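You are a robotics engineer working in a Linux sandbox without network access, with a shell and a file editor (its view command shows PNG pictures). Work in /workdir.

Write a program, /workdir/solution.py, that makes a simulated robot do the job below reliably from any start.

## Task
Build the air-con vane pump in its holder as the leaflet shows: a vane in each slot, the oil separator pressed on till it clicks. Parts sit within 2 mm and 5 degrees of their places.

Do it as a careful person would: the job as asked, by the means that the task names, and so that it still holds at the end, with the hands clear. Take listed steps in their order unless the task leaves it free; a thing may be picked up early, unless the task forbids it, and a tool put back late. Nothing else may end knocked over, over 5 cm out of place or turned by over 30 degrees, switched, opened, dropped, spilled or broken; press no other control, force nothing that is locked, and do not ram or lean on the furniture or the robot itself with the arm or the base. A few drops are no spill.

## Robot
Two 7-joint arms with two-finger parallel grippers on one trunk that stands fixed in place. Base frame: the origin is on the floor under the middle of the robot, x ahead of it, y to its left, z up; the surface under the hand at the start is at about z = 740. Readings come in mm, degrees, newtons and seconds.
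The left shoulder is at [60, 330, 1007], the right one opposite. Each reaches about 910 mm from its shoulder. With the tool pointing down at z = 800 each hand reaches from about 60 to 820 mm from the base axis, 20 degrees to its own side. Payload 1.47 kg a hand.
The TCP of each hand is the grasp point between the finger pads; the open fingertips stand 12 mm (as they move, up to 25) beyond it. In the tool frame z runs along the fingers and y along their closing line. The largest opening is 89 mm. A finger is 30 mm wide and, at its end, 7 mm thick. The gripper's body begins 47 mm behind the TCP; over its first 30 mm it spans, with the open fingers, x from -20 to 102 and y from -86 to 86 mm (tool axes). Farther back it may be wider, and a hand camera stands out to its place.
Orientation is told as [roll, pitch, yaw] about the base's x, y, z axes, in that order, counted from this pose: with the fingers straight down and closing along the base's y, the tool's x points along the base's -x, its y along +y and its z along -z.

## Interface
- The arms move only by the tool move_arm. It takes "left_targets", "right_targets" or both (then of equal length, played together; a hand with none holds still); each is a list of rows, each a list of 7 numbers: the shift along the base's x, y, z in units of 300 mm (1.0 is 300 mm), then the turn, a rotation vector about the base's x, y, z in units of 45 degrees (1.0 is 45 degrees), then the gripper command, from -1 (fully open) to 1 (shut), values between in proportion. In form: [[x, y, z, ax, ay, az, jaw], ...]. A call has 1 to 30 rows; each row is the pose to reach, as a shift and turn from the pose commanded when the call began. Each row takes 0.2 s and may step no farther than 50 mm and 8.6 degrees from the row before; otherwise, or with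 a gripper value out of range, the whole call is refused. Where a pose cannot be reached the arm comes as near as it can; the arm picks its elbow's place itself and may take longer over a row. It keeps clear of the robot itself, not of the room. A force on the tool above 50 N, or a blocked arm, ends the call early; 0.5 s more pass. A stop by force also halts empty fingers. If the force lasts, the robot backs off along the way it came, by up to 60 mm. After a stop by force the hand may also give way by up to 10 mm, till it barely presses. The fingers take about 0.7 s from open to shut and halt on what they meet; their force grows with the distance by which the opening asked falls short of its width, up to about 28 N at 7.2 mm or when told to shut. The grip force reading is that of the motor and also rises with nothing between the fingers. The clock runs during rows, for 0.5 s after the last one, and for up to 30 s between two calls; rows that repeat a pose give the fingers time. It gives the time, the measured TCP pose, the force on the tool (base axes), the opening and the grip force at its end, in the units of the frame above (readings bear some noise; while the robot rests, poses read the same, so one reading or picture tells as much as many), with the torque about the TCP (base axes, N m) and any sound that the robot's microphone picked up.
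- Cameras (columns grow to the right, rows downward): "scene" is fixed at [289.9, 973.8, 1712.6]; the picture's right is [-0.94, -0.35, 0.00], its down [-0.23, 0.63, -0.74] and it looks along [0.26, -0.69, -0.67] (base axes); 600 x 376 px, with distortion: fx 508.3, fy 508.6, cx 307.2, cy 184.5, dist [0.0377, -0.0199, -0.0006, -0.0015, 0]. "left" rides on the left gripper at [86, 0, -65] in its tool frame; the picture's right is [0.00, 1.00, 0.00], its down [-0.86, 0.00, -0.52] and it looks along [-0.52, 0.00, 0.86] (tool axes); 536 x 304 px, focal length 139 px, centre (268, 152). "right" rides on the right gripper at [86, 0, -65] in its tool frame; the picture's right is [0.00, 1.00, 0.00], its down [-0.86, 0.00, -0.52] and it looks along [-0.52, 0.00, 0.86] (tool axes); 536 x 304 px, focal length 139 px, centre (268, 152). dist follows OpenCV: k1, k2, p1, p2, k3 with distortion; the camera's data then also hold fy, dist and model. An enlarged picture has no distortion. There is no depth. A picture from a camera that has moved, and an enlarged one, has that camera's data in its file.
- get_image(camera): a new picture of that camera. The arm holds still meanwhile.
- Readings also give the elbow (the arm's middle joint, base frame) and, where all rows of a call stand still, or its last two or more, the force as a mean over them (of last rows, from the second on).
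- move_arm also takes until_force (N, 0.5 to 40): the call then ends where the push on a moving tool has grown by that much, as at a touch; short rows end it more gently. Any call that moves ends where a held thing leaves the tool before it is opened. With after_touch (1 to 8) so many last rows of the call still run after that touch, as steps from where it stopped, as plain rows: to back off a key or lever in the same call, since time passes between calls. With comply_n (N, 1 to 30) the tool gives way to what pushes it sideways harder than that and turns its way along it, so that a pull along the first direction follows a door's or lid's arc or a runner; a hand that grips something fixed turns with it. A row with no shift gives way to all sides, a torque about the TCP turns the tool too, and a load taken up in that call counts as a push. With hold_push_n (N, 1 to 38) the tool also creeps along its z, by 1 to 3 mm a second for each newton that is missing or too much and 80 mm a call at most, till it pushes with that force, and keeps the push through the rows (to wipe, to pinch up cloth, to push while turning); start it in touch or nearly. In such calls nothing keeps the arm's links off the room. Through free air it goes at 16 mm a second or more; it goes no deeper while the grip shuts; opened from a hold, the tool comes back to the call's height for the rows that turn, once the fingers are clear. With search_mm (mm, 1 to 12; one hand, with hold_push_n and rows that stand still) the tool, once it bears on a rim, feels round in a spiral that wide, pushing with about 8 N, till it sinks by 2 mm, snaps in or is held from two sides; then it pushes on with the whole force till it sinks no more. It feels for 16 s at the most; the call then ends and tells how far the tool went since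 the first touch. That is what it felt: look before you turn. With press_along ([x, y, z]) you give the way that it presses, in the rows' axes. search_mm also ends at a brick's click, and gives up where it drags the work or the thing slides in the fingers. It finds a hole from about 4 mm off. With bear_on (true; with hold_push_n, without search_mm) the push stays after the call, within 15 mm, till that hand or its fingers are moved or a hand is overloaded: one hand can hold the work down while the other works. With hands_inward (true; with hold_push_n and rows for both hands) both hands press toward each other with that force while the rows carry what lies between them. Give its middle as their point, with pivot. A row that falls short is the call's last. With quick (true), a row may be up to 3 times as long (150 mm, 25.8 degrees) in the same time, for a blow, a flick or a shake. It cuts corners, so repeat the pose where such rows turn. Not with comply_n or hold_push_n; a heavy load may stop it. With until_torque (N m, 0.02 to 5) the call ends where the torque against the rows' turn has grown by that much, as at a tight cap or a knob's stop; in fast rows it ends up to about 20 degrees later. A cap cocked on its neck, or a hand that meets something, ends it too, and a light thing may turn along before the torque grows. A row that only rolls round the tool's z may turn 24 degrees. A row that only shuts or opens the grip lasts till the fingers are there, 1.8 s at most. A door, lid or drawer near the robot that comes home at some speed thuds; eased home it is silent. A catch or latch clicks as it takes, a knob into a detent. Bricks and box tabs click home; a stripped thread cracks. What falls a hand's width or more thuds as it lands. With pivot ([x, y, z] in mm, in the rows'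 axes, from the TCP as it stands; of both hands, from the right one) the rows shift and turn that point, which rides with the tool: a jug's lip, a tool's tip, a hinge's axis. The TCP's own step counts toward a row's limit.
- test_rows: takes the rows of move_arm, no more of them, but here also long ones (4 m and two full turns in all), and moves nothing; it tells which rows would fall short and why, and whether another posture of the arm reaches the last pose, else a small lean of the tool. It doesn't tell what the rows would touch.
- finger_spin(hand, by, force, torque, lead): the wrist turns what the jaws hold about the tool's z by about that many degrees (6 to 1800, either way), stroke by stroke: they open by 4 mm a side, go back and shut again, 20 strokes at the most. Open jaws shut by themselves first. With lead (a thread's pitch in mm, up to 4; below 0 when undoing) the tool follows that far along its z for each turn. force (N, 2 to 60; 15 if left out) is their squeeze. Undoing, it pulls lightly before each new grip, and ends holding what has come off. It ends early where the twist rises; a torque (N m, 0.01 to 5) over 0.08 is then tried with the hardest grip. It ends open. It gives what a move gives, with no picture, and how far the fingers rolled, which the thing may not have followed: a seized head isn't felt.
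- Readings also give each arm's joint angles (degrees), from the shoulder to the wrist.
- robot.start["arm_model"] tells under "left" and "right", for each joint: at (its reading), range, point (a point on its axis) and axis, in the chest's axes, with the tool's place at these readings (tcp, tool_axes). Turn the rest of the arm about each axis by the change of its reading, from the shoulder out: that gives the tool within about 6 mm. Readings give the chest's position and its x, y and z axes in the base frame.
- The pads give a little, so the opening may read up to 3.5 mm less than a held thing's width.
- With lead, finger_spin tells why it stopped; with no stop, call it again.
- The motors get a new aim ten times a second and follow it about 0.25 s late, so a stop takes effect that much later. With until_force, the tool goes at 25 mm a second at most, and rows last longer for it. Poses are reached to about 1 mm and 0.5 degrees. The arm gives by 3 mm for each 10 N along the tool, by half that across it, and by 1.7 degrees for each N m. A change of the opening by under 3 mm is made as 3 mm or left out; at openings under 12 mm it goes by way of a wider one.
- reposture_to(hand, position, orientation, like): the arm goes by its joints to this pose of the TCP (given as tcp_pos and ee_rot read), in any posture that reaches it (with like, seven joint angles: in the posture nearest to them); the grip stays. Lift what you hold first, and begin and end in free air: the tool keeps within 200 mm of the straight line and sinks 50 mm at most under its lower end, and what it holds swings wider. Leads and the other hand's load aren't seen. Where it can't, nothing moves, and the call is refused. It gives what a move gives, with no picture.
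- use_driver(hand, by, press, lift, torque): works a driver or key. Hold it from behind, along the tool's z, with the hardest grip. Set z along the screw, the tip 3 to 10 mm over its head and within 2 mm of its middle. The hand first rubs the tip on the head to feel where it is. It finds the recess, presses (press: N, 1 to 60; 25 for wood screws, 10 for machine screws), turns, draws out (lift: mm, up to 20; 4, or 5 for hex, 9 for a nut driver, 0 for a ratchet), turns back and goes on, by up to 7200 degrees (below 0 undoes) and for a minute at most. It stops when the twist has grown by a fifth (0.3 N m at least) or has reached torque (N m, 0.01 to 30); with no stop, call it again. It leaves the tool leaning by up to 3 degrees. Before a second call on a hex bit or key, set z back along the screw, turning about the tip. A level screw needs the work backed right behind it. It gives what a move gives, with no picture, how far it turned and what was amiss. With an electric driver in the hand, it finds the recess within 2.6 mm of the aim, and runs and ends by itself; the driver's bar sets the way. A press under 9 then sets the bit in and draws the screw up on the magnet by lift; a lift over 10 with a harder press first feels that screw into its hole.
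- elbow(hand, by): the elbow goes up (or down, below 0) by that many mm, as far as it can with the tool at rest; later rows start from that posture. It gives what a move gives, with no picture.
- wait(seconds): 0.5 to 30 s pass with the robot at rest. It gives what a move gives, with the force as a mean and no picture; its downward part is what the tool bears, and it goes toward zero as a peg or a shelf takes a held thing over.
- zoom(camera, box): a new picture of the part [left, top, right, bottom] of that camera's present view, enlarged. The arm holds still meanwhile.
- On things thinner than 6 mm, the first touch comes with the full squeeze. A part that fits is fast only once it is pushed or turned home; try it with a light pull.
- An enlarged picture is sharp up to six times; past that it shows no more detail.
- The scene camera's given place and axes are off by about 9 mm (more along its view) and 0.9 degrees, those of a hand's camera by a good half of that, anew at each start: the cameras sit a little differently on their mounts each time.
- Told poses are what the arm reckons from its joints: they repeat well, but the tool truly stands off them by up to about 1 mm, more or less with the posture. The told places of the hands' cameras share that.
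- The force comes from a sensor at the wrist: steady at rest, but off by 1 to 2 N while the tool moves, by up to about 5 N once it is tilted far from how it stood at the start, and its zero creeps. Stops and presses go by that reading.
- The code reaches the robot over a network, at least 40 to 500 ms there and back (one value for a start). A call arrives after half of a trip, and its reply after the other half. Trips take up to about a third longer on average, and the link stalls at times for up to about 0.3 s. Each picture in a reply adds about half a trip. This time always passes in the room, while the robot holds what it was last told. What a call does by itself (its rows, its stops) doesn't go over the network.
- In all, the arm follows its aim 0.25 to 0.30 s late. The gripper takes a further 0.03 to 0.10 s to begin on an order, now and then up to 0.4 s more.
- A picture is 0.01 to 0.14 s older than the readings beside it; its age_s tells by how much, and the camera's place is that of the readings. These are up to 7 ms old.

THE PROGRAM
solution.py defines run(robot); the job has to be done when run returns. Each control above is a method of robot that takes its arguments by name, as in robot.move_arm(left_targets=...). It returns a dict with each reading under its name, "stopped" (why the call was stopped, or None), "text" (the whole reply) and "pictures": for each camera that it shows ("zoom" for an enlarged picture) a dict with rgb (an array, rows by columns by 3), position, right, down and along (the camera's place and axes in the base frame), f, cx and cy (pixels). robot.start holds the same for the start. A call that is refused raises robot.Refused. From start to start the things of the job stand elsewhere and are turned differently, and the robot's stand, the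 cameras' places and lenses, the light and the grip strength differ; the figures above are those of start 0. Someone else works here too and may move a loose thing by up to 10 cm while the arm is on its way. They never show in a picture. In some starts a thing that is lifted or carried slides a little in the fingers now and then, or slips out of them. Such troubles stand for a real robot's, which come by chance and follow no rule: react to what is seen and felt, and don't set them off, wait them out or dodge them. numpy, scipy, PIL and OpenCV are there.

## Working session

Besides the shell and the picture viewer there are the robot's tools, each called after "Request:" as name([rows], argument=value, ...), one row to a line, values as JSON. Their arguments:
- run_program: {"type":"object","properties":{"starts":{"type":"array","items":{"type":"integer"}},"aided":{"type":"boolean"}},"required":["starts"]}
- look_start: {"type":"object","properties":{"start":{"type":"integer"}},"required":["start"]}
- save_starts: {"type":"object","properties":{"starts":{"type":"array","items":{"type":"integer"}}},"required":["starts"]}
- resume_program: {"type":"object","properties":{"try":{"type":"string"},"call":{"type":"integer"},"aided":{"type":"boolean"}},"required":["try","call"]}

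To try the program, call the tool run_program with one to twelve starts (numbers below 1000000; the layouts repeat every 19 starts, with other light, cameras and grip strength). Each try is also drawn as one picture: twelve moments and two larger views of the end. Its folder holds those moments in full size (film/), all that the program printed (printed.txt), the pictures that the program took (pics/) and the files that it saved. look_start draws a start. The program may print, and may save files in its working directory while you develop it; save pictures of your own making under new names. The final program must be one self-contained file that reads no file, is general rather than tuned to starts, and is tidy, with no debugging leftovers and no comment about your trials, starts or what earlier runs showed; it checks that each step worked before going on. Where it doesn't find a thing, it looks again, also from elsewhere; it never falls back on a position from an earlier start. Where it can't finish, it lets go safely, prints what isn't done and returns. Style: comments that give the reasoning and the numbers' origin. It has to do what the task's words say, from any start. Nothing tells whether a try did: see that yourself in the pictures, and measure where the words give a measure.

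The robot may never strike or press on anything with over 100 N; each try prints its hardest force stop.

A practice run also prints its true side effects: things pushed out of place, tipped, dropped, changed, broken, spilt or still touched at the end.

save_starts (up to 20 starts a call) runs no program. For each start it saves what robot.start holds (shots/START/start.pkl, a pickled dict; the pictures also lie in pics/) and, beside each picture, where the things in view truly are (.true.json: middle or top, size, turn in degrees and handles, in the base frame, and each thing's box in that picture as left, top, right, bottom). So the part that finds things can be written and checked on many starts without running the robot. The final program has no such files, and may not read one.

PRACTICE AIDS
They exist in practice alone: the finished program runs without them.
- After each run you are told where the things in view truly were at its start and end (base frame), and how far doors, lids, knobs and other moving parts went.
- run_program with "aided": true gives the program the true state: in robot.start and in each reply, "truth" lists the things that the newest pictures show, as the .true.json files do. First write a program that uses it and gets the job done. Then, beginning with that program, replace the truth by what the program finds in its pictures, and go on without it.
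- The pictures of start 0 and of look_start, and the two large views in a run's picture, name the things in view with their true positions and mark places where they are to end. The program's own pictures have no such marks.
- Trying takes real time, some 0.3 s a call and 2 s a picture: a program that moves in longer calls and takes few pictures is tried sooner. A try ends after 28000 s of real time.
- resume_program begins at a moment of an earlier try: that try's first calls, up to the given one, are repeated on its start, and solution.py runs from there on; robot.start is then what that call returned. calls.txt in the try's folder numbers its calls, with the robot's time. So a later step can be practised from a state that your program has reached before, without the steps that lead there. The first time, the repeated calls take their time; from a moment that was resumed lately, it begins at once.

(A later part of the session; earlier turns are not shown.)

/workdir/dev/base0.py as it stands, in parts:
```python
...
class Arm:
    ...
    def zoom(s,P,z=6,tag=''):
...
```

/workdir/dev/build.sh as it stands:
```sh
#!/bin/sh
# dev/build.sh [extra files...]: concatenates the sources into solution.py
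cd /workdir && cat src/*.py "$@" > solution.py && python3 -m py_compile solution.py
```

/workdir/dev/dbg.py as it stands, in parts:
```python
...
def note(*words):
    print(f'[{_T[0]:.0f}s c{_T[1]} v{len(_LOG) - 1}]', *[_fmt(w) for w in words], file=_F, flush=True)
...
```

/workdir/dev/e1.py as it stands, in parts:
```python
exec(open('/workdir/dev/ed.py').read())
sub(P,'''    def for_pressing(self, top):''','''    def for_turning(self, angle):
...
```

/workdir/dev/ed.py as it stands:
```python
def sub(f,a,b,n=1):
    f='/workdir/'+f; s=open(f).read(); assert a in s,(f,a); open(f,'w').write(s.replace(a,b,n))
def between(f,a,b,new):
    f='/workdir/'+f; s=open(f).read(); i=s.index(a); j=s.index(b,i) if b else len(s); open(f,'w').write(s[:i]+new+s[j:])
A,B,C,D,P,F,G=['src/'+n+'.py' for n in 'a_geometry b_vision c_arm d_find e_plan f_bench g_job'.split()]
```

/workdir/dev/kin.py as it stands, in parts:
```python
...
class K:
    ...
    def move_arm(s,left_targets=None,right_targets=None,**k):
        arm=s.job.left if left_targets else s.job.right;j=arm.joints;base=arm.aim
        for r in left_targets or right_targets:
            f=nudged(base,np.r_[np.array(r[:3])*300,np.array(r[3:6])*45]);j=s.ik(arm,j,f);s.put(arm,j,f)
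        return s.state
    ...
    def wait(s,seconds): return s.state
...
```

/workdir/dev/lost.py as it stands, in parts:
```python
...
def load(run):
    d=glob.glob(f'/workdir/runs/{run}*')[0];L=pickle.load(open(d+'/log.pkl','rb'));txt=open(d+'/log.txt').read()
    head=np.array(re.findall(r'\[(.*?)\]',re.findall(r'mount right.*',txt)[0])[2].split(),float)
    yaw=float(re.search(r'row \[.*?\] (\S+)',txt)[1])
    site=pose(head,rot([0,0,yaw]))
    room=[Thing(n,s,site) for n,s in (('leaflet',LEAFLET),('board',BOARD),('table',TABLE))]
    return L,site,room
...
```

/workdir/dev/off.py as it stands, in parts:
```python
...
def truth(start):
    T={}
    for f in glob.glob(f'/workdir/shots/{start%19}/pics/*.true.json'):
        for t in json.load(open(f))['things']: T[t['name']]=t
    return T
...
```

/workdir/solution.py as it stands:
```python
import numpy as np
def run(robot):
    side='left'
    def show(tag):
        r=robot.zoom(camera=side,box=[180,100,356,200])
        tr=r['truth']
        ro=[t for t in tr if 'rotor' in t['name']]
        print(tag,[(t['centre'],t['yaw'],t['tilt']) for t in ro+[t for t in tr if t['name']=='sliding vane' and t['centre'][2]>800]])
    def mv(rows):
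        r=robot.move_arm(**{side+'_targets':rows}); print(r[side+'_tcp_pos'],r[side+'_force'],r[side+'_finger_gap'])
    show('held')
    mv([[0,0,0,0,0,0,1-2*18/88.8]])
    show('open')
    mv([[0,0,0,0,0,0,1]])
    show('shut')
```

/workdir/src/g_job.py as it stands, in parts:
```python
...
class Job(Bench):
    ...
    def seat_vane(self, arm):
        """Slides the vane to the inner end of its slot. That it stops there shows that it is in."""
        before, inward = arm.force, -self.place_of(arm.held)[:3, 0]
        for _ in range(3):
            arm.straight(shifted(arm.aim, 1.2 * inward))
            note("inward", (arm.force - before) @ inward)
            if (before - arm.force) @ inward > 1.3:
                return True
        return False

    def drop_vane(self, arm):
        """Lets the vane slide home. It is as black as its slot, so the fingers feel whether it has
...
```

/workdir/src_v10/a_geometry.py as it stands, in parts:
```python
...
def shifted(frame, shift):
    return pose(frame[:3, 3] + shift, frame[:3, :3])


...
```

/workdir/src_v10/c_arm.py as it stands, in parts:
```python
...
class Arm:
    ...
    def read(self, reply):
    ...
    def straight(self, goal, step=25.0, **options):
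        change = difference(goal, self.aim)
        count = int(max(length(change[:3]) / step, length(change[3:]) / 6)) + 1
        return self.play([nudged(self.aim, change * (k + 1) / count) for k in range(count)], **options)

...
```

```bash
cd /workdir; cat >> solution.py <<'E'
    for k in range(12):
        robot.wait(seconds=30)
        if k%2: show('t%d'%k)
E
sed -n '/c434/,/c503/p' runs/037_start172/log.txt | cut -c1-150;  sed -n '/c572/,$p' runs/037_start172/log.txt | cut -c1-150 | grep -v "press\b" | head -50
```

```text
[881s c434 v74] dropped 0.00
[886s c437 v74] plan vane 3 left [10.94  0.   50.6 ] 8.00 16 4
[894s c440 v75] measure vane 3 [647.73 -85.52 751.75] [-0.64 -1.02 90.28] 0.73
[905s c448 v75] gripped vane 3 4.10 4 [-0.1 -0.9  0.8]
[907s c449 v75]    # move_arm stopped in row 5 (left hand): the held thing left the tool; the commanded pose is now the measured one
[907s c449 v75] lifted 0.00 [-0.3 -0.6  0.4]
[907s c449 v75] TROUBLE the vane 3 has slipped out of the fingers
[934s c464 v78] patch 3 [647.23 -85.57 769.5 ] 5 (0.90 [646.23 -85.4  769.14] 0.00 ['vane 3'])
[992s c476 v81] patch 3 [646.23 -85.4  769.14] 5 (0.87 [646.32 -85.18 768.53] 0.00 ['vane 3'])
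[992s c476 v81] plan vane 3 left [10.94 -0.   50.6 ] 8.00 16 4
[1033s c480 v82] measure vane 3 [646.65 -86.93 750.77] [ 0.1   0.11 90.69] 0.98
[1042s c486 v82] gripped vane 3 4.10 4 [ 0.2 -0.7  1.1]
[1044s c487 v82] lifted 4.10 [ 0.2 -0.6  0.4]
[1050s c491 v83] in hand [ 0.16  0.61  0.02  0.2   0.02 -0.  ] 0.60 4.10 [ 0.2 -0.6  0.6]
[1050s c491 v83] ends [1.   0.48]
[1054s c495 v84] pump [ 0.44 -0.02 -0.1   0.    0.    0.17] 0.49
[1060s c499 v84] down [-0.18  0.51 16.17 -0.13  0.13  0.11] [ 0.3 -0.4  0.4] short 0.17
[1061s c500 v84] inward -0.56
[1062s c501 v84] inward -1.90
[1064s c503 v84] dropped 0.00
[1182s c572 v91] dropped 0.00
[1199s c580 v92] measure rear plate [819.48  -7.62 751.44] [ -0.     0.   120.93] 0.79
[1199s c580 v92] plan rear plate right [ 1.07  3.98 42.64] 32.00 0 32
[1212s c584 v93] measure rear plate [818.56  -7.47 751.66] [ -0.     0.   120.99] 0.96
[1223s c592 v93] gripped rear plate 30.70 32 [-0.2  0.7  1.3]
[1225s c593 v93] lifted 30.70 [-0.3  0.4 -1.6]
[1227s c594 v93]    # move_arm heard: thud stopped in row 4 (right hand): the held thing left the tool; the commanded pose is now the measured one
[1227s c594 v93] TROUBLE the rear plate has slipped out of the fingers
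[1236s c601 v95] patch 1 [818.15  -9.23 780.  ] 1 (0.96 [818.9   -6.83 764.74] 0.00 ['rear plate'])
[1243s c604 v96] measure rear plate [818.81  -7.17 751.7 ] [ -0.     0.   120.26] 0.97
[1243s c604 v96] plan rear plate right [ 1.07  3.98 42.64] 32.00 0 32
[1249s c607 v97] measure rear plate [818.25  -7.53 751.67] [  0.    -0.   120.41] 0.96
[1261s c615 v97] gripped rear plate 30.70 32 [-0.6  0.4  0.7]
[1263s c616 v97]    # move_arm stopped in row 5 (right hand): the held thing left the tool; the commanded pose is now the measured one
[1263s c616 v97] lifted 0.00 [-0.1  0.5  0.3]
[1263s c616 v97] TROUBLE the rear plate has slipped out of the fingers
[1273s c624 v99] patch 1 [817.25  -9.09 780.  ] 1 (0.96 [817.83  -6.58 764.72] 0.00 ['rear plate'])
[1279s c627 v100] measure rear plate [817.83  -6.64 751.68] [ -0.   -0.  120.2] 0.97
[1279s c627 v100] plan rear plate left [ 1.85  1.85 42.64] 32.00 0 32
[1292s c631 v101] measure rear plate [818.07  -7.53 751.45] [ -0.   -0.  120.3] 0.70
[1304s c639 v101] gripped rear plate 30.70 32 [ 0.3 -1.1  1.2]
[1306s c640 v101] lifted 30.70 [-0.4 -1.3 -1.3]
[1312s c644 v102] in hand [ 0.87  0.07 -0.22 -0.04 -0.16  0.19] 0.81 30.70 [-0.6 -0.5 -1.2]
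[1312s c644 v102] free [ 1.3   0.1  -0.64 -0.07  0.35  0.33] 0.84
[1315s c646 v103] pump [ 0.37  0.43 -0.02  0.    0.   -0.15] 0.53
[1322s c651 v103] down [ 0.12  0.1  15.23 -0.03 -0.23  0.24] [-0.6 -1.  -1.2] short 15.23
[1324s c652 v103] down [ 0.02 -0.5  -0.27  0.36 -0.26  0.2 ] [-1.3 -1.   3.8] short -0.27
[1330s c657 v104] pump [-0.03  0.09  0.    0.    0.    0.06] 0.74
[1330s c657 v104] inspect rear plate [-0.03 -0.01  0.63 -0.    0.08  0.42] 0.86
[1333s c659 v105] pump [ 0.04 -0.02  0.01  0.    0.    0.06] 0.81
[1333s c659 v105] inspect rear plate [-0.04  0.01  0.7  -0.02  0.09  0.4 ] 0.88
[1342s c663 v106] measure oil separator [ 614.43 -251.32  739.94] [0.   0.   0.23] 0.97
[1342s c663 v106] plan oil separator right [ 0.18  0.68 32.11] 24.00 0 40
[1358s c667 v107] measure oil separator [ 613.76 -252.21  739.99] [ 0.    0.   -0.22] 0.90
[1370s c675 v107] gripped oil separator 39.60 40 [0.9 0.7 0.3]
[1372s c676 v107] lifted 39.60 [ 0.8  1.2 -0.4]
[1378s c680 v108] in hand [-0.05  0.16  0.16  0.25  0.37 -0.  ] 0.83 39.60 [ 1.   0.8 -0.1]
[1378s c680 v108] free [-0.01  0.1   0.19  0.42  0.51 -0.02] 0.85
[1382s c683 v109] pump [-0.   -0.11 -0.05  0.    0.    0.44] 0.69
[1388s c687 v109] down [ 0.06 -0.27  1.59  0.26  0.11 -0.14] [-1.  -0.5  4.5] short 1.59
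[1389s c688 v109] down [ 0.06 -0.17  1.59  0.26  0.11 -0.14] [-0.6 -0.2  4.2] short 1.59
[1390s c689 v109] down [ 0.06 -0.17  1.59  0.26  0.11 -0.14] [-1.1 -0.3  4.1] short 1.59
[1406s c697 v110] pump [ 0.05  0.19 -0.09  0.    0.   -0.51] 0.65
[1414s c702 v110] touch [ 0.18  0.05  1.14 -0.21  0.24 -0.14]
[1428s c709 v110]    # move_arm heard: snap
[1430s c710 v110] pressed [ 1.14  1.14  0.94  0.74  0.64  0.44  0.34 -0.76] True
[1438s c713 v110] end; cpu 481.17 elbow min y -382.00
```

Request:
resume_program(try="037_start172", call=432, aided=true)

```text
start 172: the program ran to its end; ended at 1254 s after 23 calls; force stops 0; side effects: none; picture: runs/044_start172/film.png
truly, at the start (base frame, mm): oval-bore cylinder middle [735.0, 358.0, 770.0], turned 78.0 degrees; slotted rotor middle [844.0, 243.0, 799.0], turned 30.0 degrees; sliding vane middle [647.0, -10.0, 770.0], turned -90.0 degrees; sliding vane middle [647.0, -48.0, 770.0], turned -90.0 degrees; sliding vane middle [647.0, -86.0, 770.0], turned -90.0 degrees; sliding vane middle [647.0, -124.0, 770.0], turned -90.0 degrees; sliding vane middle [647.0, -162.0, 770.0], turned -90.0 degrees; compressor rear plate middle [819.0, -8.0, 765.0], turned -149.0 degrees; oil separator middle [614.0, -252.0, 758.0], turned 45.0 degrees
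truly, at the end (base frame, mm): dowel pin middle [659.0, 90.0, 816.0], turned -105.0 degrees; dowel pin middle [735.0, 91.0, 816.0], turned -90.0 degrees; oval-bore cylinder middle [697.0, 91.0, 816.0], turned 90.0 degrees; slotted rotor middle [697.0, 90.0, 805.0], turned -18.0 degrees; sliding vane middle [714.0, 85.0, 816.0], turned -18.0 degrees; sliding vane middle [707.0, 105.0, 816.0], turned 54.0 degrees; compressor rear plate middle [819.0, -8.0, 765.0], turned -149.0 degrees; oil separator middle [614.0, -252.0, 758.0], turned 45.0 degrees; compressor front head middle [697.0, 90.0, 776.0], turned -90.0 degrees; red work board middle [727.0, 90.0, 766.0], turned -90.0 degrees; vane pump leaflet middle [993.0, 105.0, 873.0], turned -90.0 degrees
held [([697.0, 90.0, 805.0], -18.0, 0), ([714.0, 85.0, 816.0], -18.0, 0), ([706.0, 104.0, 833.0], 54.0, 180)]
[709.9, 109.5, 864.6] [-0.2, -0.3, 0.6] 18.0
open [([697.0, 90.0, 805.0], -18.0, 0), ([714.0, 85.0, 816.0], -18.0, 0), ([707.0, 105.0, 816.0], 54.0, 180)]
[709.9, 109.5, 864.5] [-0.2, -0.6, 0.5] 0.0
shut [([697.0, 90.0, 805.0], -18.0, 0), ([714.0, 85.0, 816.0], -18.0, 0), ([707.0, 105.0, 816.0], 54.0, 180)]
t1 [([697.0, 90.0, 805.0], -18.0, 0), ([714.0, 85.0, 816.0], -18.0, 0), ([707.0, 105.0, 816.0], 54.0, 180)]
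t3 [([697.0, 90.0, 805.0], -18.0, 0), ([714.0, 85.0, 816.0], -18.0, 0), ([707.0, 105.0, 816.0], 54.0, 180)]
t5 [([697.0, 90.0, 805.0], -18.0, 0), ([714.0, 85.0, 816.0], -18.0, 0), ([707.0, 105.0, 816.0], 54.0, 180)]
t7 [([697.0, 90.0, 805.0], -18.0, 0), ([714.0, 85.0, 816.0], -18.0, 0), ([707.0, 105.0, 816.0], 54.0, 180)]
t9 [([697.0, 90.0, 805.0], -18.0, 0), ([714.0, 85.0, 816.0], -18.0, 0), ([707.0, 105.0, 816.0], 54.0, 180)]
t11 [([697.0, 90.0, 805.0], -18.0, 0), ([714.0, 85.0, 816.0], -18.0, 0), ([707.0, 105.0, 816.0], 54.0, 180)]
```

```bash
cd /workdir; rm -rf src; cp -r src_v10 src; cat > solution.py <<'E'
import numpy as np
def run(robot):
    r=robot.get_image(camera='scene')
    tr=r['truth']
    c=np.array([t for t in tr if 'rotor' in t['name']][0]['centre'])
    v=[np.array(t['centre'])-c for t in tr if t['name']=='sliding vane']
    print(sorted((round(np.degrees(np.arctan2(x[1],x[0]))),round(float(np.hypot(*x[:2])),1)) for x in v))
E
```

```text
(no output)
```

Request:
resume_program(try="037_start172", call=574, aided=true)

```text
start 172: the program ran to its end; ended at 1185 s after 1 calls; force stops 0; side effects: none; picture: runs/045_start172/film.png
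truly, at the start (base frame, mm): oval-bore cylinder middle [735.0, 358.0, 770.0], turned 78.0 degrees; slotted rotor middle [844.0, 243.0, 799.0], turned 30.0 degrees; sliding vane middle [647.0, -10.0, 770.0], turned -90.0 degrees; sliding vane middle [647.0, -48.0, 770.0], turned -90.0 degrees; sliding vane middle [647.0, -86.0, 770.0], turned -90.0 degrees; sliding vane middle [647.0, -124.0, 770.0], turned -90.0 degrees; sliding vane middle [647.0, -162.0, 770.0], turned -90.0 degrees; compressor rear plate middle [819.0, -8.0, 765.0], turned -149.0 degrees; oil separator middle [614.0, -252.0, 758.0], turned 45.0 degrees
truly, at the end (base frame, mm): dowel pin middle [659.0, 90.0, 816.0], turned -105.0 degrees; dowel pin middle [735.0, 91.0, 816.0], turned -90.0 degrees; oval-bore cylinder middle [697.0, 91.0, 816.0], turned 90.0 degrees; slotted rotor middle [697.0, 90.0, 805.0], turned -17.0 degrees; sliding vane middle [714.0, 85.0, 816.0], turned -18.0 degrees; sliding vane middle [708.0, 106.0, 816.0], turned 54.0 degrees; sliding vane middle [686.0, 105.0, 816.0], turned -53.0 degrees; sliding vane middle [680.0, 85.0, 816.0], turned -162.0 degrees; sliding vane middle [697.0, 70.0, 816.0], turned -89.0 degrees; compressor rear plate middle [819.0, -8.0, 765.0], turned -149.0 degrees; oil separator middle [614.0, -252.0, 758.0], turned 45.0 degrees; compressor front head middle [697.0, 90.0, 776.0], turned -90.0 degrees; red work board middle [727.0, 90.0, 766.0], turned -90.0 degrees; vane pump leaflet middle [993.0, 105.0, 873.0], turned -90.0 degrees
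[(-164, 17.7), (55, 19.4), (126, 18.6)]
```

Request:
resume_program(try="035_start162", call=532, aided=true)

```text
start 162: the program ran to its end; ended at 1062 s after 1 calls; force stops 0; side effects: none; picture: runs/046_start162/film.png
truly, at the start (base frame, mm): dowel pin middle [577.0, 155.0, 779.0], turned -90.0 degrees; dowel pin middle [632.0, 155.0, 779.0], turned -90.0 degrees; oval-bore cylinder middle [563.0, 290.0, 770.0], turned 121.0 degrees; slotted rotor middle [667.0, -112.0, 799.0], turned -18.0 degrees; sliding vane middle [597.0, -60.0, 770.0], turned -90.0 degrees; sliding vane middle [597.0, -98.0, 770.0], turned -90.0 degrees; sliding vane middle [597.0, -136.0, 770.0], turned -90.0 degrees; sliding vane middle [597.0, -174.0, 770.0], turned -90.0 degrees; sliding vane middle [597.0, -212.0, 770.0], turned -90.0 degrees; compressor rear plate middle [773.0, -129.0, 765.0], turned 76.0 degrees; oil separator middle [742.0, -228.0, 770.0], turned -132.0 degrees; compressor front head middle [647.0, 40.0, 776.0], turned -90.0 degrees; red work board middle [677.0, 40.0, 766.0], turned -90.0 degrees
truly, at the end (base frame, mm): dowel pin middle [609.0, 41.0, 816.0], turned -106.0 degrees; dowel pin middle [685.0, 40.0, 816.0], turned -64.0 degrees; oval-bore cylinder middle [648.0, 41.0, 816.0], turned 89.0 degrees; slotted rotor middle [648.0, 40.0, 805.0], turned -21.0 degrees; sliding vane middle [658.0, 54.0, 816.0], turned -128.0 degrees; sliding vane middle [636.0, 57.0, 816.0], turned -56.0 degrees; sliding vane middle [631.0, 36.0, 816.0], turned 15.0 degrees; sliding vane middle [620.0, -75.0, 754.0], turned -18.0 degrees; sliding vane middle [597.0, -212.0, 770.0], turned -90.0 degrees; compressor rear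 plate middle [773.0, -129.0, 765.0], turned 76.0 degrees; oil separator middle [742.0, -228.0, 770.0], turned -132.0 degrees; compressor front head middle [647.0, 40.0, 776.0], turned -91.0 degrees; red work board middle [677.0, 40.0, 766.0], turned -90.0 degrees; vane pump leaflet middle [942.0, 40.0, 873.0], turned -90.0 degrees; yellow patch lead middle [605.0, 790.0, 742.0]
[(54, 17.2)]
```

Request:
resume_program(try="036_start165", call=473, aided=true)

```text
start 165: the program ran to its end; ended at 724 s after 1 calls; force stops 0; side effects: none; picture: runs/047_start165/film.png
truly, at the start (base frame, mm): dowel pin middle [527.0, 205.0, 779.0], turned -90.0 degrees; dowel pin middle [582.0, 205.0, 779.0], turned -90.0 degrees; oval-bore cylinder middle [460.0, 308.0, 767.0], turned 160.0 degrees; slotted rotor middle [687.0, 137.0, 799.0], turned 74.0 degrees; sliding vane middle [547.0, -10.0, 770.0], turned -90.0 degrees; sliding vane middle [547.0, -48.0, 770.0], turned -90.0 degrees; sliding vane middle [547.0, -86.0, 770.0], turned -90.0 degrees; sliding vane middle [547.0, -124.0, 770.0], turned -90.0 degrees; sliding vane middle [547.0, -162.0, 770.0], turned -90.0 degrees; compressor rear plate middle [633.0, -141.0, 765.0], turned -97.0 degrees; oil separator middle [400.0, -103.0, 758.0], turned -58.0 degrees; compressor front head middle [597.0, 90.0, 776.0], turned -90.0 degrees; red work board middle [627.0, 90.0, 766.0], turned -90.0 degrees
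truly, at the end (base frame, mm): dowel pin middle [558.0, 91.0, 816.0], turned -106.0 degrees; dowel pin middle [634.0, 89.0, 816.0], turned -106.0 degrees; oval-bore cylinder middle [596.0, 90.0, 816.0], turned 89.0 degrees; slotted rotor middle [597.0, 90.0, 805.0], turned 49.0 degrees; sliding vane middle [613.0, 83.0, 816.0], turned -22.0 degrees; sliding vane middle [608.0, 103.0, 816.0], turned -130.0 degrees; sliding vane middle [588.0, 104.0, 816.0], turned -59.0 degrees; sliding vane middle [579.0, 86.0, 816.0], turned 14.0 degrees; sliding vane middle [595.0, 70.0, 816.0], turned -94.0 degrees; compressor rear plate middle [633.0, -141.0, 765.0], turned -97.0 degrees; oil separator middle [400.0, -103.0, 758.0], turned -58.0 degrees; compressor front head middle [596.0, 90.0, 776.0], turned -91.0 degrees; red work board middle [627.0, 90.0, 766.0], turned -90.0 degrees; vane pump leaflet middle [897.0, 68.0, 873.0], turned -91.0 degrees
[(-167, 18.4), (-96, 20.1), (-24, 17.5), (50, 17.0), (123, 16.6)]
```

```bash
cd /workdir; cat > solution.py <<'E'
import numpy as np
def run(robot):
    side='right'
    def show(tag):
        r=robot.zoom(camera=side,box=[180,100,356,200])
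        tr=r['truth']
        ro=[t for t in tr if 'rotor' in t['name']]
        print(tag,[(t['centre'],t['yaw'],t['tilt']) for t in ro+[t for t in tr if t['name']=='sliding vane' and t['centre'][2]>800 and t['centre'][1]<ro[0]['centre'][1]-12]])
    def mv(rows):
        r=robot.move_arm(**{side+'_targets':rows}); print(r[side+'_tcp_pos'],r[side+'_force'],r[side+'_finger_gap'])
    show('held')
    mv([[0,0,0,0,0,0,1-2*18/88.8]])
    show('open')
    mv([[0,0,0,0,0,0,1]])
    show('shut')
E
```

```text
(no output)
```

Request:
resume_program(try="036_start165", call=469, aided=true)

```text
start 165: the program ran to its end; ended at 722 s after 5 calls; force stops 0; side effects: none; picture: runs/048_start165/film.png
truly, at the start (base frame, mm): dowel pin middle [527.0, 205.0, 779.0], turned -90.0 degrees; dowel pin middle [582.0, 205.0, 779.0], turned -90.0 degrees; oval-bore cylinder middle [460.0, 308.0, 767.0], turned 160.0 degrees; slotted rotor middle [687.0, 137.0, 799.0], turned 74.0 degrees; sliding vane middle [547.0, -10.0, 770.0], turned -90.0 degrees; sliding vane middle [547.0, -48.0, 770.0], turned -90.0 degrees; sliding vane middle [547.0, -86.0, 770.0], turned -90.0 degrees; sliding vane middle [547.0, -124.0, 770.0], turned -90.0 degrees; sliding vane middle [547.0, -162.0, 770.0], turned -90.0 degrees; compressor rear plate middle [633.0, -141.0, 765.0], turned -97.0 degrees; oil separator middle [400.0, -103.0, 758.0], turned -58.0 degrees; compressor front head middle [597.0, 90.0, 776.0], turned -90.0 degrees; red work board middle [627.0, 90.0, 766.0], turned -90.0 degrees
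truly, at the end (base frame, mm): dowel pin middle [558.0, 91.0, 816.0], turned -106.0 degrees; dowel pin middle [634.0, 89.0, 816.0], turned -106.0 degrees; oval-bore cylinder middle [596.0, 90.0, 816.0], turned 89.0 degrees; slotted rotor middle [597.0, 90.0, 805.0], turned 49.0 degrees; sliding vane middle [613.0, 83.0, 816.0], turned -22.0 degrees; sliding vane middle [608.0, 103.0, 816.0], turned -130.0 degrees; sliding vane middle [588.0, 104.0, 816.0], turned -59.0 degrees; sliding vane middle [579.0, 86.0, 816.0], turned 14.0 degrees; sliding vane middle [595.0, 70.0, 816.0], turned -94.0 degrees; compressor rear plate middle [633.0, -141.0, 765.0], turned -97.0 degrees; oil separator middle [400.0, -103.0, 758.0], turned -58.0 degrees; compressor front head middle [596.0, 90.0, 776.0], turned -91.0 degrees; red work board middle [627.0, 90.0, 766.0], turned -90.0 degrees; vane pump leaflet middle [897.0, 68.0, 873.0], turned -91.0 degrees
held [([597.0, 90.0, 805.0], 49.0, 0), ([595.0, 73.0, 833.0], -95.0, 1)]
[595.5, 65.8, 863.9] [0.2, 0.2, 0.5] 18.0
open [([597.0, 90.0, 805.0], 49.0, 0), ([595.0, 70.0, 816.0], -94.0, 0)]
[595.5, 65.8, 864.0] [0.1, 0.1, 0.2] 0.0
shut [([597.0, 90.0, 805.0], 49.0, 0), ([595.0, 70.0, 816.0], -94.0, 0)]
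```

Request:
resume_program(try="037_start172", call=570, aided=true)

```text
start 172: the program ran to its end; ended at 1183 s after 5 calls; force stops 0; side effects: none; picture: runs/049_start172/film.png
truly, at the start (base frame, mm): oval-bore cylinder middle [735.0, 358.0, 770.0], turned 78.0 degrees; slotted rotor middle [844.0, 243.0, 799.0], turned 30.0 degrees; sliding vane middle [647.0, -10.0, 770.0], turned -90.0 degrees; sliding vane middle [647.0, -48.0, 770.0], turned -90.0 degrees; sliding vane middle [647.0, -86.0, 770.0], turned -90.0 degrees; sliding vane middle [647.0, -124.0, 770.0], turned -90.0 degrees; sliding vane middle [647.0, -162.0, 770.0], turned -90.0 degrees; compressor rear plate middle [819.0, -8.0, 765.0], turned -149.0 degrees; oil separator middle [614.0, -252.0, 758.0], turned 45.0 degrees
truly, at the end (base frame, mm): dowel pin middle [659.0, 90.0, 816.0], turned -105.0 degrees; dowel pin middle [735.0, 91.0, 816.0], turned -90.0 degrees; oval-bore cylinder middle [697.0, 91.0, 816.0], turned 90.0 degrees; slotted rotor middle [697.0, 90.0, 805.0], turned -17.0 degrees; sliding vane middle [714.0, 85.0, 816.0], turned -18.0 degrees; sliding vane middle [708.0, 106.0, 816.0], turned 54.0 degrees; sliding vane middle [686.0, 105.0, 816.0], turned -53.0 degrees; sliding vane middle [680.0, 85.0, 816.0], turned -162.0 degrees; sliding vane middle [697.0, 73.0, 816.0], turned -89.0 degrees; compressor rear plate middle [819.0, -8.0, 765.0], turned -149.0 degrees; oil separator middle [614.0, -252.0, 758.0], turned 45.0 degrees; compressor front head middle [697.0, 90.0, 776.0], turned -90.0 degrees; red work board middle [727.0, 90.0, 766.0], turned -90.0 degrees; vane pump leaflet middle [993.0, 105.0, 873.0],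 turned -90.0 degrees
held [([697.0, 90.0, 805.0], -17.0, 0), ([697.0, 73.0, 841.0], -89.0, 0)]
[696.6, 65.3, 874.9] [1.1, 0.8, 0.5] 18.0
open [([697.0, 90.0, 805.0], -17.0, 0), ([697.0, 73.0, 816.0], -89.0, 0)]
[697.7, 65.5, 874.9] [0.7, 0.6, 0.5] 0.0
shut [([697.0, 90.0, 805.0], -17.0, 0), ([697.0, 73.0, 816.0], -89.0, 0)]
```

```bash
cd /workdir; cat > dev/rel.py <<'E'
import sys
out,wait=float(sys.argv[1]),float(sys.argv[2])
open('/workdir/solution.py','w').write(f'''
import numpy as np
def run(robot):
    side='right'
    def mv(rows):
        r=robot.move_arm(**{{side+'_targets':rows}}); print(r[side+'_tcp_pos'],r[side+'_force'],r[side+'_finger_gap'])
    print(robot.start[side+'_tcp_pos'],robot.start[side+'_force'])
    if {out}: mv([[0,-{out}/300,0,0,0,0,1]])
    if {wait}: robot.wait(seconds={wait})
    mv([[0,0,0,0,0,0,1-2*18/88.8]])
    mv([[0,0,0,0,0,0,1]])
    tr=robot.zoom(camera=side,box=[180,100,356,200])['truth']
    print([t['centre'] for t in tr if t['name']=='sliding vane' and t['centre'][2]>800 and t['centre'][1]<78])
''')
E
python3 dev/rel.py 0.8 0
```

```text
(no output)
```

Request:
resume_program(try="036_start165", call=469, aided=true)

```text
start 165: the program ran to its end; ended at 722 s after 4 calls; force stops 0; side effects: none; picture: runs/050_start165/film.png
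truly, at the start (base frame, mm): dowel pin middle [527.0, 205.0, 779.0], turned -90.0 degrees; dowel pin middle [582.0, 205.0, 779.0], turned -90.0 degrees; oval-bore cylinder middle [460.0, 308.0, 767.0], turned 160.0 degrees; slotted rotor middle [687.0, 137.0, 799.0], turned 74.0 degrees; sliding vane middle [547.0, -10.0, 770.0], turned -90.0 degrees; sliding vane middle [547.0, -48.0, 770.0], turned -90.0 degrees; sliding vane middle [547.0, -86.0, 770.0], turned -90.0 degrees; sliding vane middle [547.0, -124.0, 770.0], turned -90.0 degrees; sliding vane middle [547.0, -162.0, 770.0], turned -90.0 degrees; compressor rear plate middle [633.0, -141.0, 765.0], turned -97.0 degrees; oil separator middle [400.0, -103.0, 758.0], turned -58.0 degrees; compressor front head middle [597.0, 90.0, 776.0], turned -90.0 degrees; red work board middle [627.0, 90.0, 766.0], turned -90.0 degrees
truly, at the end (base frame, mm): dowel pin middle [558.0, 91.0, 816.0], turned -106.0 degrees; dowel pin middle [634.0, 89.0, 816.0], turned -106.0 degrees; oval-bore cylinder middle [596.0, 90.0, 816.0], turned 89.0 degrees; slotted rotor middle [597.0, 90.0, 805.0], turned 49.0 degrees; sliding vane middle [613.0, 83.0, 816.0], turned -22.0 degrees; sliding vane middle [608.0, 103.0, 816.0], turned -130.0 degrees; sliding vane middle [588.0, 104.0, 816.0], turned -59.0 degrees; sliding vane middle [579.0, 86.0, 816.0], turned 14.0 degrees; compressor rear plate middle [633.0, -141.0, 765.0], turned -97.0 degrees; oil separator middle [400.0, -103.0, 758.0], turned -58.0 degrees; compressor front head middle [596.0, 90.0, 776.0], turned -91.0 degrees; red work board middle [627.0, 90.0, 766.0], turned -90.0 degrees; vane pump leaflet middle [897.0, 68.0, 873.0], turned -91.0 degrees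; yellow patch lead middle [556.0, 840.0, 742.0]
[595.7, 64.6, 863.9] [-0.1, -1.7, 0.6]
[595.7, 64.7, 863.9] [0.4, -1.1, 0.2] 4.1
[595.7, 64.7, 863.9] [0.2, 0.1, 0.3] 18.0
[595.7, 64.7, 863.9] [0.4, 0.0, 0.3] 0.0
[[595.0, 73.0, 816.0]]
```

Request:
resume_program(try="037_start172", call=570, aided=true)

```text
start 172: the program ran to its end; ended at 1183 s after 4 calls; force stops 0; side effects: none; picture: runs/051_start172/film.png
truly, at the start (base frame, mm): oval-bore cylinder middle [735.0, 358.0, 770.0], turned 78.0 degrees; slotted rotor middle [844.0, 243.0, 799.0], turned 30.0 degrees; sliding vane middle [647.0, -10.0, 770.0], turned -90.0 degrees; sliding vane middle [647.0, -48.0, 770.0], turned -90.0 degrees; sliding vane middle [647.0, -86.0, 770.0], turned -90.0 degrees; sliding vane middle [647.0, -124.0, 770.0], turned -90.0 degrees; sliding vane middle [647.0, -162.0, 770.0], turned -90.0 degrees; compressor rear plate middle [819.0, -8.0, 765.0], turned -149.0 degrees; oil separator middle [614.0, -252.0, 758.0], turned 45.0 degrees
truly, at the end (base frame, mm): dowel pin middle [659.0, 90.0, 816.0], turned -105.0 degrees; dowel pin middle [735.0, 91.0, 816.0], turned -90.0 degrees; oval-bore cylinder middle [697.0, 91.0, 816.0], turned 90.0 degrees; slotted rotor middle [697.0, 90.0, 805.0], turned -17.0 degrees; sliding vane middle [714.0, 85.0, 816.0], turned -18.0 degrees; sliding vane middle [708.0, 106.0, 816.0], turned 54.0 degrees; sliding vane middle [686.0, 105.0, 816.0], turned -53.0 degrees; sliding vane middle [680.0, 85.0, 816.0], turned -162.0 degrees; sliding vane middle [697.0, 73.0, 816.0], turned -89.0 degrees; compressor rear plate middle [819.0, -8.0, 765.0], turned -149.0 degrees; oil separator middle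 [614.0, -252.0, 758.0], turned 45.0 degrees; compressor front head middle [697.0, 90.0, 776.0], turned -90.0 degrees; red work board middle [727.0, 90.0, 766.0], turned -90.0 degrees; vane pump leaflet middle [993.0, 105.0, 873.0], turned -90.0 degrees
[697.1, 64.2, 875.0] [-0.2, -1.2, 0.9]
[697.1, 64.1, 874.9] [0.7, 0.4, 0.0] 4.1
[697.1, 64.1, 875.0] [0.7, 1.2, 0.3] 18.0
[697.1, 64.1, 874.9] [0.7, 1.1, 0.3] 0.0
[[697.0, 73.0, 816.0]]
```

```bash
cd /workdir; python3 - <<'E'
exec(open('/workdir/dev/ed.py').read())
sub(G,'''        """Slides the vane to the inner end of its slot. That it stops there shows that it is in."""
''','''        """Slides the vane to the inner end of its slot. That it stops there shows that it is in. The
        last step is taken back, as a vane that is let go under that push can spring out again."""
''')
sub(G,'''            if (before - arm.force) @ inward > 1.3:
                return True
''','''            if (before - arm.force) @ inward > 1.3:
                arm.straight(shifted(arm.aim, -1.4 * inward))
                note("eased", (arm.force - before) @ inward)
                return True
''')
E
cat > dev/t147.py <<'E'
import pickle,sys,glob,numpy as np
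for r in sorted(sum([glob.glob(f'/workdir/runs/{a}*') for a in sys.argv[1:]],[])):
    T=pickle.load(open(f'{r}/truth.pkl','rb'))
    S={}
    for k,tr in T:
        ro=[t for t in tr if 'rotor' in t['name']]
        if not ro or abs(ro[0]['centre'][2]-805)>1: continue
        c=np.array(ro[0]['centre'])
        for t in tr:
            d=np.array(t['centre'])-c
            if t['name']=='sliding vane' and abs(d[2]-11)<1.5 and np.hypot(*d[:2])<26:
                s=int(round((np.degrees(np.arctan2(d[1],d[0]))+90)/72))%5
                S.setdefault(s,[]).append(np.hypot(*d[:2]))
    print(r[-8:],' | '.join(f'{-90+72*s}: {v[0]:.1f} {np.median(v):.1f} {v[-1]:.1f}' for s,v in sorted(S.items())))
E
dev/build.sh dev/dbg.py
```

```text
(no output)
```

Request:
run_program(starts=[165,172,162,180,181,182,183,184,185,186], aided=true)

```text
start 165: the program ran to its end; ended at 857 s after 561 calls; force stops 0; side effects: none; picture: runs/052_start165/film.png
truly, at the start (base frame, mm): dowel pin middle [527.0, 205.0, 779.0], turned -90.0 degrees; dowel pin middle [582.0, 205.0, 779.0], turned -90.0 degrees; oval-bore cylinder middle [460.0, 308.0, 767.0], turned 160.0 degrees; slotted rotor middle [687.0, 137.0, 799.0], turned 74.0 degrees; sliding vane middle [547.0, -10.0, 770.0], turned -90.0 degrees; sliding vane middle [547.0, -48.0, 770.0], turned -90.0 degrees; sliding vane middle [547.0, -86.0, 770.0], turned -90.0 degrees; sliding vane middle [547.0, -124.0, 770.0], turned -90.0 degrees; sliding vane middle [547.0, -162.0, 770.0], turned -90.0 degrees; compressor rear plate middle [633.0, -141.0, 765.0], turned -97.0 degrees; oil separator middle [400.0, -103.0, 758.0], turned -58.0 degrees; compressor front head middle [597.0, 90.0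, 776.0], turned -90.0 degrees; red work board middle [627.0, 90.0, 766.0], turned -90.0 degrees
truly, at the end (base frame, mm): dowel pin middle [559.0, 90.0, 816.0], turned -105.0 degrees; dowel pin middle [635.0, 89.0, 816.0], turned -105.0 degrees; oval-bore cylinder middle [597.0, 89.0, 816.0], turned 90.0 degrees; slotted rotor middle [597.0, 90.0, 805.0], turned 52.0 degrees; sliding vane middle [613.0, 83.0, 816.0], turned -20.0 degrees; sliding vane middle [608.0, 103.0, 816.0], turned -128.0 degrees; sliding vane middle [588.0, 103.0, 816.0], turned -56.0 degrees; sliding vane middle [581.0, 85.0, 816.0], turned 16.0 degrees; sliding vane middle [597.0, 73.0, 816.0], turned -92.0 degrees; compressor rear plate middle [597.0, 90.0, 847.0], turned -90.0 degrees; oil separator middle [597.0, 90.0, 864.0], turned -101.0 degrees; yellow patch lead middle [556.0, 840.0, 742.0]
The pump is built.

start 172: the program ran to its end; ended at 1537 s after 745 calls; force stops 0; side effects: none; picture: runs/052_start172/film.png
truly, at the start (base frame, mm): oval-bore cylinder middle [735.0, 358.0, 770.0], turned 78.0 degrees; slotted rotor middle [844.0, 243.0, 799.0], turned 30.0 degrees; sliding vane middle [647.0, -10.0, 770.0], turned -90.0 degrees; sliding vane middle [647.0, -48.0, 770.0], turned -90.0 degrees; sliding vane middle [647.0, -86.0, 770.0], turned -90.0 degrees; sliding vane middle [647.0, -124.0, 770.0], turned -90.0 degrees; sliding vane middle [647.0, -162.0, 770.0], turned -90.0 degrees; compressor rear plate middle [819.0, -8.0, 765.0], turned -149.0 degrees; oil separator middle [614.0, -252.0, 758.0], turned 45.0 degrees
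truly, at the end (base frame, mm): dowel pin middle [735.0, 89.0, 816.0], turned -90.0 degrees; oval-bore cylinder middle [697.0, 90.0, 816.0], turned 89.0 degrees; sliding vane middle [696.0, 73.0, 816.0], turned 89.0 degrees; sliding vane middle [714.0, 84.0, 816.0], turned -19.0 degrees; sliding vane middle [707.0, 104.0, 816.0], turned 53.0 degrees; sliding vane middle [687.0, 104.0, 816.0], turned -55.0 degrees; sliding vane middle [680.0, 85.0, 816.0], turned -163.0 degrees; compressor rear plate middle [697.0, 90.0, 847.0], turned -91.0 degrees; oil separator middle [697.0, 90.0, 864.0], turned 17.0 degrees
The pump is built.

start 162: the program ran to its end; ended at 1269 s after 667 calls; force stops 0; side effects: none; picture: runs/052_start162/film.png
truly, at the start (base frame, mm): dowel pin middle [577.0, 155.0, 779.0], turned -90.0 degrees; dowel pin middle [632.0, 155.0, 779.0], turned -90.0 degrees; oval-bore cylinder middle [563.0, 290.0, 770.0], turned 121.0 degrees; slotted rotor middle [667.0, -112.0, 799.0], turned -18.0 degrees; sliding vane middle [597.0, -60.0, 770.0], turned -90.0 degrees; sliding vane middle [597.0, -98.0, 770.0], turned -90.0 degrees; sliding vane middle [597.0, -136.0, 770.0], turned -90.0 degrees; sliding vane middle [597.0, -174.0, 770.0], turned -90.0 degrees; sliding vane middle [597.0, -212.0, 770.0], turned -90.0 degrees; compressor rear plate middle [773.0, -129.0, 765.0], turned 76.0 degrees; oil separator middle [742.0, -228.0, 770.0], turned -132.0 degrees; compressor front head middle [647.0, 40.0, 776.0], turned -90.0 degrees; red work board middle [677.0, 40.0, 766.0], turned -90.0 degrees
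truly, at the end (base frame, mm): dowel pin middle [686.0, 39.0, 816.0], turned -106.0 degrees; oval-bore cylinder middle [648.0, 40.0, 816.0], turned 89.0 degrees; slotted rotor middle [648.0, 40.0, 805.0], turned -20.0 degrees; sliding vane middle [658.0, 54.0, 816.0], turned -128.0 degrees; sliding vane middle [637.0, 56.0, 816.0], turned -56.0 degrees; sliding vane middle [630.0, 35.0, 816.0], turned -164.0 degrees; sliding vane middle [647.0, 23.0, 816.0], turned -92.0 degrees; sliding vane middle [664.0, 35.0, 816.0], turned -20.0 degrees; compressor rear plate middle [648.0, 40.0, 847.0], turned 88.0 degrees; oil separator middle [648.0, 40.0, 864.0], turned -104.0 degrees; yellow patch lead middle [605.0, 790.0, 742.0]
The pump is built.

start 180: the program ran to its end; ended at 1425 s after 533 calls; force stops 0; side effects: none; picture: runs/052_start180/film.png
truly, at the start (base frame, mm): dowel pin middle [627.0, 255.0, 779.0], turned -90.0 degrees; dowel pin middle [682.0, 255.0, 779.0], turned -90.0 degrees; oval-bore cylinder middle [690.0, 362.0, 770.0], turned 137.0 degrees; slotted rotor middle [825.0, 347.0, 799.0], turned 126.0 degrees; sliding vane middle [647.0, 40.0, 770.0], turned -90.0 degrees; sliding vane middle [647.0, 2.0, 770.0], turned -90.0 degrees; sliding vane middle [647.0, -36.0, 770.0], turned -90.0 degrees; sliding vane middle [647.0, -74.0, 770.0], turned -90.0 degrees; sliding vane middle [647.0, -112.0, 770.0], turned -90.0 degrees; compressor rear plate middle [727.0, -200.0, 753.0], turned -120.0 degrees; oil separator middle [538.0, 21.0, 758.0], turned -48.0 degrees; compressor front head middle [697.0, 140.0, 776.0], turned -90.0 degrees
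truly, at the end (base frame, mm): dowel pin middle [660.0, 139.0, 816.0], turned -105.0 degrees; oval-bore cylinder middle [698.0, 140.0, 816.0], turned 91.0 degrees; slotted rotor middle [698.0, 140.0, 805.0], turned 127.0 degrees; sliding vane middle [648.0, 126.0, 759.0], turned 1.0 degrees; sliding vane middle [647.0, 2.0, 770.0], turned -90.0 degrees; sliding vane middle [647.0, -36.0, 770.0], turned -90.0 degrees; sliding vane middle [647.0, -74.0, 770.0], turned -90.0 degrees; sliding vane middle [647.0, -112.0, 770.0], turned -90.0 degrees; compressor rear plate middle [727.0, -200.0, 753.0], turned -120.0 degrees; oil separator middle [538.0, 21.0, 758.0], turned -48.0 degrees
Stopped: the vane 1 couldn't be fitted.
Not fitted: vane 1, vane 2, vane 3, vane 4, vane 5, rear plate, oil separator.

start 181: the program ran to its end; ended at 1084 s after 548 calls; force stops 0; side effects: none; picture: runs/052_start181/film.png
truly, at the start (base frame, mm): dowel pin middle [577.0, 155.0, 779.0], turned -90.0 degrees; dowel pin middle [632.0, 155.0, 779.0], turned -90.0 degrees; oval-bore cylinder middle [563.0, 290.0, 770.0], turned 121.0 degrees; slotted rotor middle [667.0, -112.0, 799.0], turned -18.0 degrees; sliding vane middle [597.0, -60.0, 770.0], turned -90.0 degrees; sliding vane middle [597.0, -98.0, 770.0], turned -90.0 degrees; sliding vane middle [597.0, -136.0, 770.0], turned -90.0 degrees; sliding vane middle [597.0, -174.0, 770.0], turned -90.0 degrees; sliding vane middle [597.0, -212.0, 770.0], turned -90.0 degrees; compressor rear plate middle [773.0, -129.0, 765.0], turned 76.0 degrees; oil separator middle [742.0, -228.0, 770.0], turned -132.0 degrees; compressor front head middle [647.0, 40.0, 776.0], turned -90.0 degrees
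truly, at the end (base frame, mm): dowel pin middle [609.0, 41.0, 816.0], turned -106.0 degrees; dowel pin middle [685.0, 39.0, 816.0], turned -91.0 degrees; oval-bore cylinder middle [647.0, 40.0, 816.0], turned 89.0 degrees; slotted rotor middle [647.0, 40.0, 805.0], turned -21.0 degrees; sliding vane middle [630.0, 35.0, 816.0], turned 15.0 degrees; compressor rear plate middle [647.0, 40.0, 847.0], turned 89.0 degrees; oil separator middle [647.0, 40.0, 864.0], turned -132.0 degrees; yellow patch lead middle [605.0, 790.0, 742.0]
The pump is built.

start 182: the program ran to its end; ended at 823 s after 520 calls; force stops 0; side effects: none; picture: runs/052_start182/film.png
truly, at the start (base frame, mm): dowel pin middle [577.0, 155.0, 779.0], turned -90.0 degrees; dowel pin middle [632.0, 155.0, 779.0], turned -90.0 degrees; oval-bore cylinder middle [536.0, 260.0, 770.0], turned 117.0 degrees; slotted rotor middle [790.0, 264.0, 799.0], turned 145.0 degrees; sliding vane middle [597.0, -60.0, 770.0], turned -90.0 degrees; sliding vane middle [597.0, -98.0, 770.0], turned -90.0 degrees; sliding vane middle [597.0, -136.0, 770.0], turned -90.0 degrees; sliding vane middle [597.0, -174.0, 770.0], turned -90.0 degrees; sliding vane middle [597.0, -212.0, 770.0], turned -90.0 degrees; compressor rear plate middle [678.0, -246.0, 763.0], turned -123.0 degrees; oil separator middle [541.0, 44.0, 770.0], turned 111.0 degrees; compressor front head middle [647.0, 40.0, 776.0], turned -90.0 degrees; red work board middle [677.0, 40.0, 766.0], turned -90.0 degrees
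truly, at the end (base frame, mm): dowel pin middle [609.0, 40.0, 816.0], turned -104.0 degrees; dowel pin middle [685.0, 39.0, 816.0], turned -106.0 degrees; oval-bore cylinder middle [647.0, 40.0, 816.0], turned 89.0 degrees; slotted rotor middle [647.0, 40.0, 805.0], turned 124.0 degrees; sliding vane middle [638.0, 54.0, 816.0], turned -56.0 degrees; sliding vane middle [630.0, 35.0, 816.0], turned 16.0 degrees; sliding vane middle [646.0, 23.0, 816.0], turned -92.0 degrees; compressor rear plate middle [647.0, 40.0, 847.0], turned -91.0 degrees; oil separator middle [647.0, 40.0, 864.0], turned 126.0 degrees; yellow patch lead middle [605.0, 790.0, 742.0]
The pump is built.

start 183: the program ran to its end; ended at 2342 s after 1027 calls; force stops 0; side effects: none; picture: runs/052_start183/film.png
truly, at the start (base frame, mm): dowel pin middle [527.0, 155.0, 779.0], turned -90.0 degrees; dowel pin middle [582.0, 155.0, 779.0], turned -90.0 degrees; oval-bore cylinder middle [461.0, 64.0, 767.0], turned -60.0 degrees; slotted rotor middle [733.0, 204.0, 799.0], turned -131.0 degrees; sliding vane middle [547.0, -60.0, 770.0], turned -90.0 degrees; sliding vane middle [547.0, -98.0, 770.0], turned -90.0 degrees; sliding vane middle [547.0, -136.0, 770.0], turned -90.0 degrees; sliding vane middle [547.0, -174.0, 770.0], turned -90.0 degrees; sliding vane middle [547.0, -212.0, 770.0], turned -90.0 degrees; compressor rear plate middle [472.0, -130.0, 764.0], turned 17.0 degrees; oil separator middle [647.0, 138.0, 770.0], turned 167.0 degrees; compressor front head middle [597.0, 40.0, 776.0], turned -90.0 degrees; red work board middle [627.0, 40.0, 766.0], turned -90.0 degrees
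truly, at the end (base frame, mm): dowel pin middle [635.0, 39.0, 816.0], turned -107.0 degrees; oval-bore cylinder middle [597.0, 40.0, 816.0], turned -92.0 degrees; slotted rotor middle [597.0, 40.0, 805.0], turned -163.0 degrees; compressor rear plate middle [597.0, 40.0, 847.0], turned 88.0 degrees; oil separator middle [597.0, 40.0, 864.0], turned 150.0 degrees; yellow patch lead middle [555.0, 790.0, 742.0]; yellow banana plug middle [688.0, 764.0, 746.0], turned 90.0 degrees
The pump is built.

start 184: the program ran to its end; ended at 918 s after 567 calls; force stops 0; side effects: none; picture: runs/052_start184/film.png
truly, at the start (base frame, mm): dowel pin middle [582.0, 205.0, 779.0], turned -90.0 degrees; oval-bore cylinder middle [459.0, 308.0, 767.0], turned 160.0 degrees; slotted rotor middle [687.0, 137.0, 799.0], turned 75.0 degrees; sliding vane middle [547.0, -10.0, 770.0], turned -90.0 degrees; sliding vane middle [547.0, -48.0, 770.0], turned -90.0 degrees; sliding vane middle [547.0, -86.0, 770.0], turned -90.0 degrees; sliding vane middle [547.0, -124.0, 770.0], turned -90.0 degrees; sliding vane middle [547.0, -162.0, 770.0], turned -90.0 degrees; compressor rear plate middle [633.0, -141.0, 765.0], turned -97.0 degrees; oil separator middle [400.0, -103.0, 758.0], turned -58.0 degrees; compressor front head middle [597.0, 90.0, 776.0], turned -90.0 degrees; red work board middle [627.0, 90.0, 766.0], turned -90.0 degrees
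truly, at the end (base frame, mm): dowel pin middle [558.0, 92.0, 816.0], turned -107.0 degrees; dowel pin middle [634.0, 89.0, 816.0], turned -92.0 degrees; oval-bore cylinder middle [596.0, 90.0, 816.0], turned 88.0 degrees; slotted rotor middle [596.0, 90.0, 805.0], turned 49.0 degrees; sliding vane middle [612.0, 84.0, 816.0], turned -23.0 degrees; sliding vane middle [608.0, 104.0, 816.0], turned -130.0 degrees; sliding vane middle [587.0, 106.0, 816.0], turned -58.0 degrees; sliding vane middle [579.0, 86.0, 816.0], turned 14.0 degrees; sliding vane middle [595.0, 74.0, 816.0], turned -95.0 degrees; compressor rear plate middle [596.0, 91.0, 847.0], turned -92.0 degrees; oil separator middle [596.0, 91.0, 864.0], turned -116.0 degrees; yellow patch lead middle [555.0, 840.0, 742.0]
The pump is built.

start 185: the program ran to its end; ended at 864 s after 531 calls; force stops 0; side effects: none; picture: runs/052_start185/film.png
truly, at the start (base frame, mm): dowel pin middle [527.0, 105.0, 779.0], turned -90.0 degrees; dowel pin middle [582.0, 105.0, 779.0], turned -90.0 degrees; oval-bore cylinder middle [695.0, 228.0, 770.0], turned 104.0 degrees; slotted rotor middle [734.0, 94.0, 799.0], turned 125.0 degrees; sliding vane middle [547.0, -110.0, 770.0], turned -90.0 degrees; sliding vane middle [547.0, -148.0, 770.0], turned -90.0 degrees; sliding vane middle [547.0, -186.0, 770.0], turned -90.0 degrees; sliding vane middle [547.0, -224.0, 770.0], turned -90.0 degrees; sliding vane middle [547.0, -262.0, 770.0], turned -90.0 degrees; compressor rear plate middle [459.0, -247.0, 762.0], turned 166.0 degrees; oil separator middle [442.0, -107.0, 758.0], turned -175.0 degrees; compressor front head middle [597.0, -10.0, 776.0], turned -90.0 degrees
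truly, at the end (base frame, mm): dowel pin middle [635.0, -9.0, 816.0], turned -105.0 degrees; oval-bore cylinder middle [597.0, -9.0, 816.0], turned 90.0 degrees; slotted rotor middle [597.0, -9.0, 805.0], turned 124.0 degrees; compressor rear plate middle [597.0, -9.0, 847.0], turned 90.0 degrees; oil separator middle [597.0, -9.0, 864.0], turned -174.0 degrees; yellow patch lead middle [555.0, 740.0, 742.0]; yellow banana plug middle [688.0, 714.0, 746.0], turned 90.0 degrees; yellow banana plug middle [688.0, 766.0, 746.0], turned 90.0 degrees
The pump is built.

start 186: the program ran to its end; ended at 1173 s after 634 calls; force stops 0; side effects: none; picture: runs/052_start186/film.png
truly, at the start (base frame, mm): dowel pin middle [577.0, 105.0, 779.0], turned -90.0 degrees; dowel pin middle [632.0, 105.0, 779.0], turned -90.0 degrees; oval-bore cylinder middle [492.0, 170.0, 765.0], turned -14.0 degrees; slotted rotor middle [773.0, -143.0, 799.0], turned -107.0 degrees; sliding vane middle [597.0, -110.0, 770.0], turned -90.0 degrees; sliding vane middle [597.0, -148.0, 770.0], turned -90.0 degrees; sliding vane middle [597.0, -186.0, 770.0], turned -90.0 degrees; sliding vane middle [597.0, -224.0, 770.0], turned -90.0 degrees; sliding vane middle [597.0, -262.0, 770.0], turned -90.0 degrees; compressor rear plate middle [733.0, -303.0, 762.0], turned 26.0 degrees; oil separator middle [480.0, -179.0, 758.0], turned -18.0 degrees; compressor front head middle [647.0, -10.0, 776.0], turned -90.0 degrees
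truly, at the end (base frame, mm): dowel pin middle [685.0, -9.0, 816.0], turned -90.0 degrees; oval-bore cylinder middle [647.0, -10.0, 816.0], turned -89.0 degrees; sliding vane middle [631.0, -15.0, 816.0], turned 19.0 degrees; compressor rear plate middle [647.0, -10.0, 847.0], turned 91.0 degrees; oil separator middle [647.0, -10.0, 864.0], turned -4.0 degrees; yellow patch lead middle [605.0, 740.0, 742.0]; yellow banana plug middle [738.0, 714.0, 746.0], turned 90.0 degrees
The pump is built.
```

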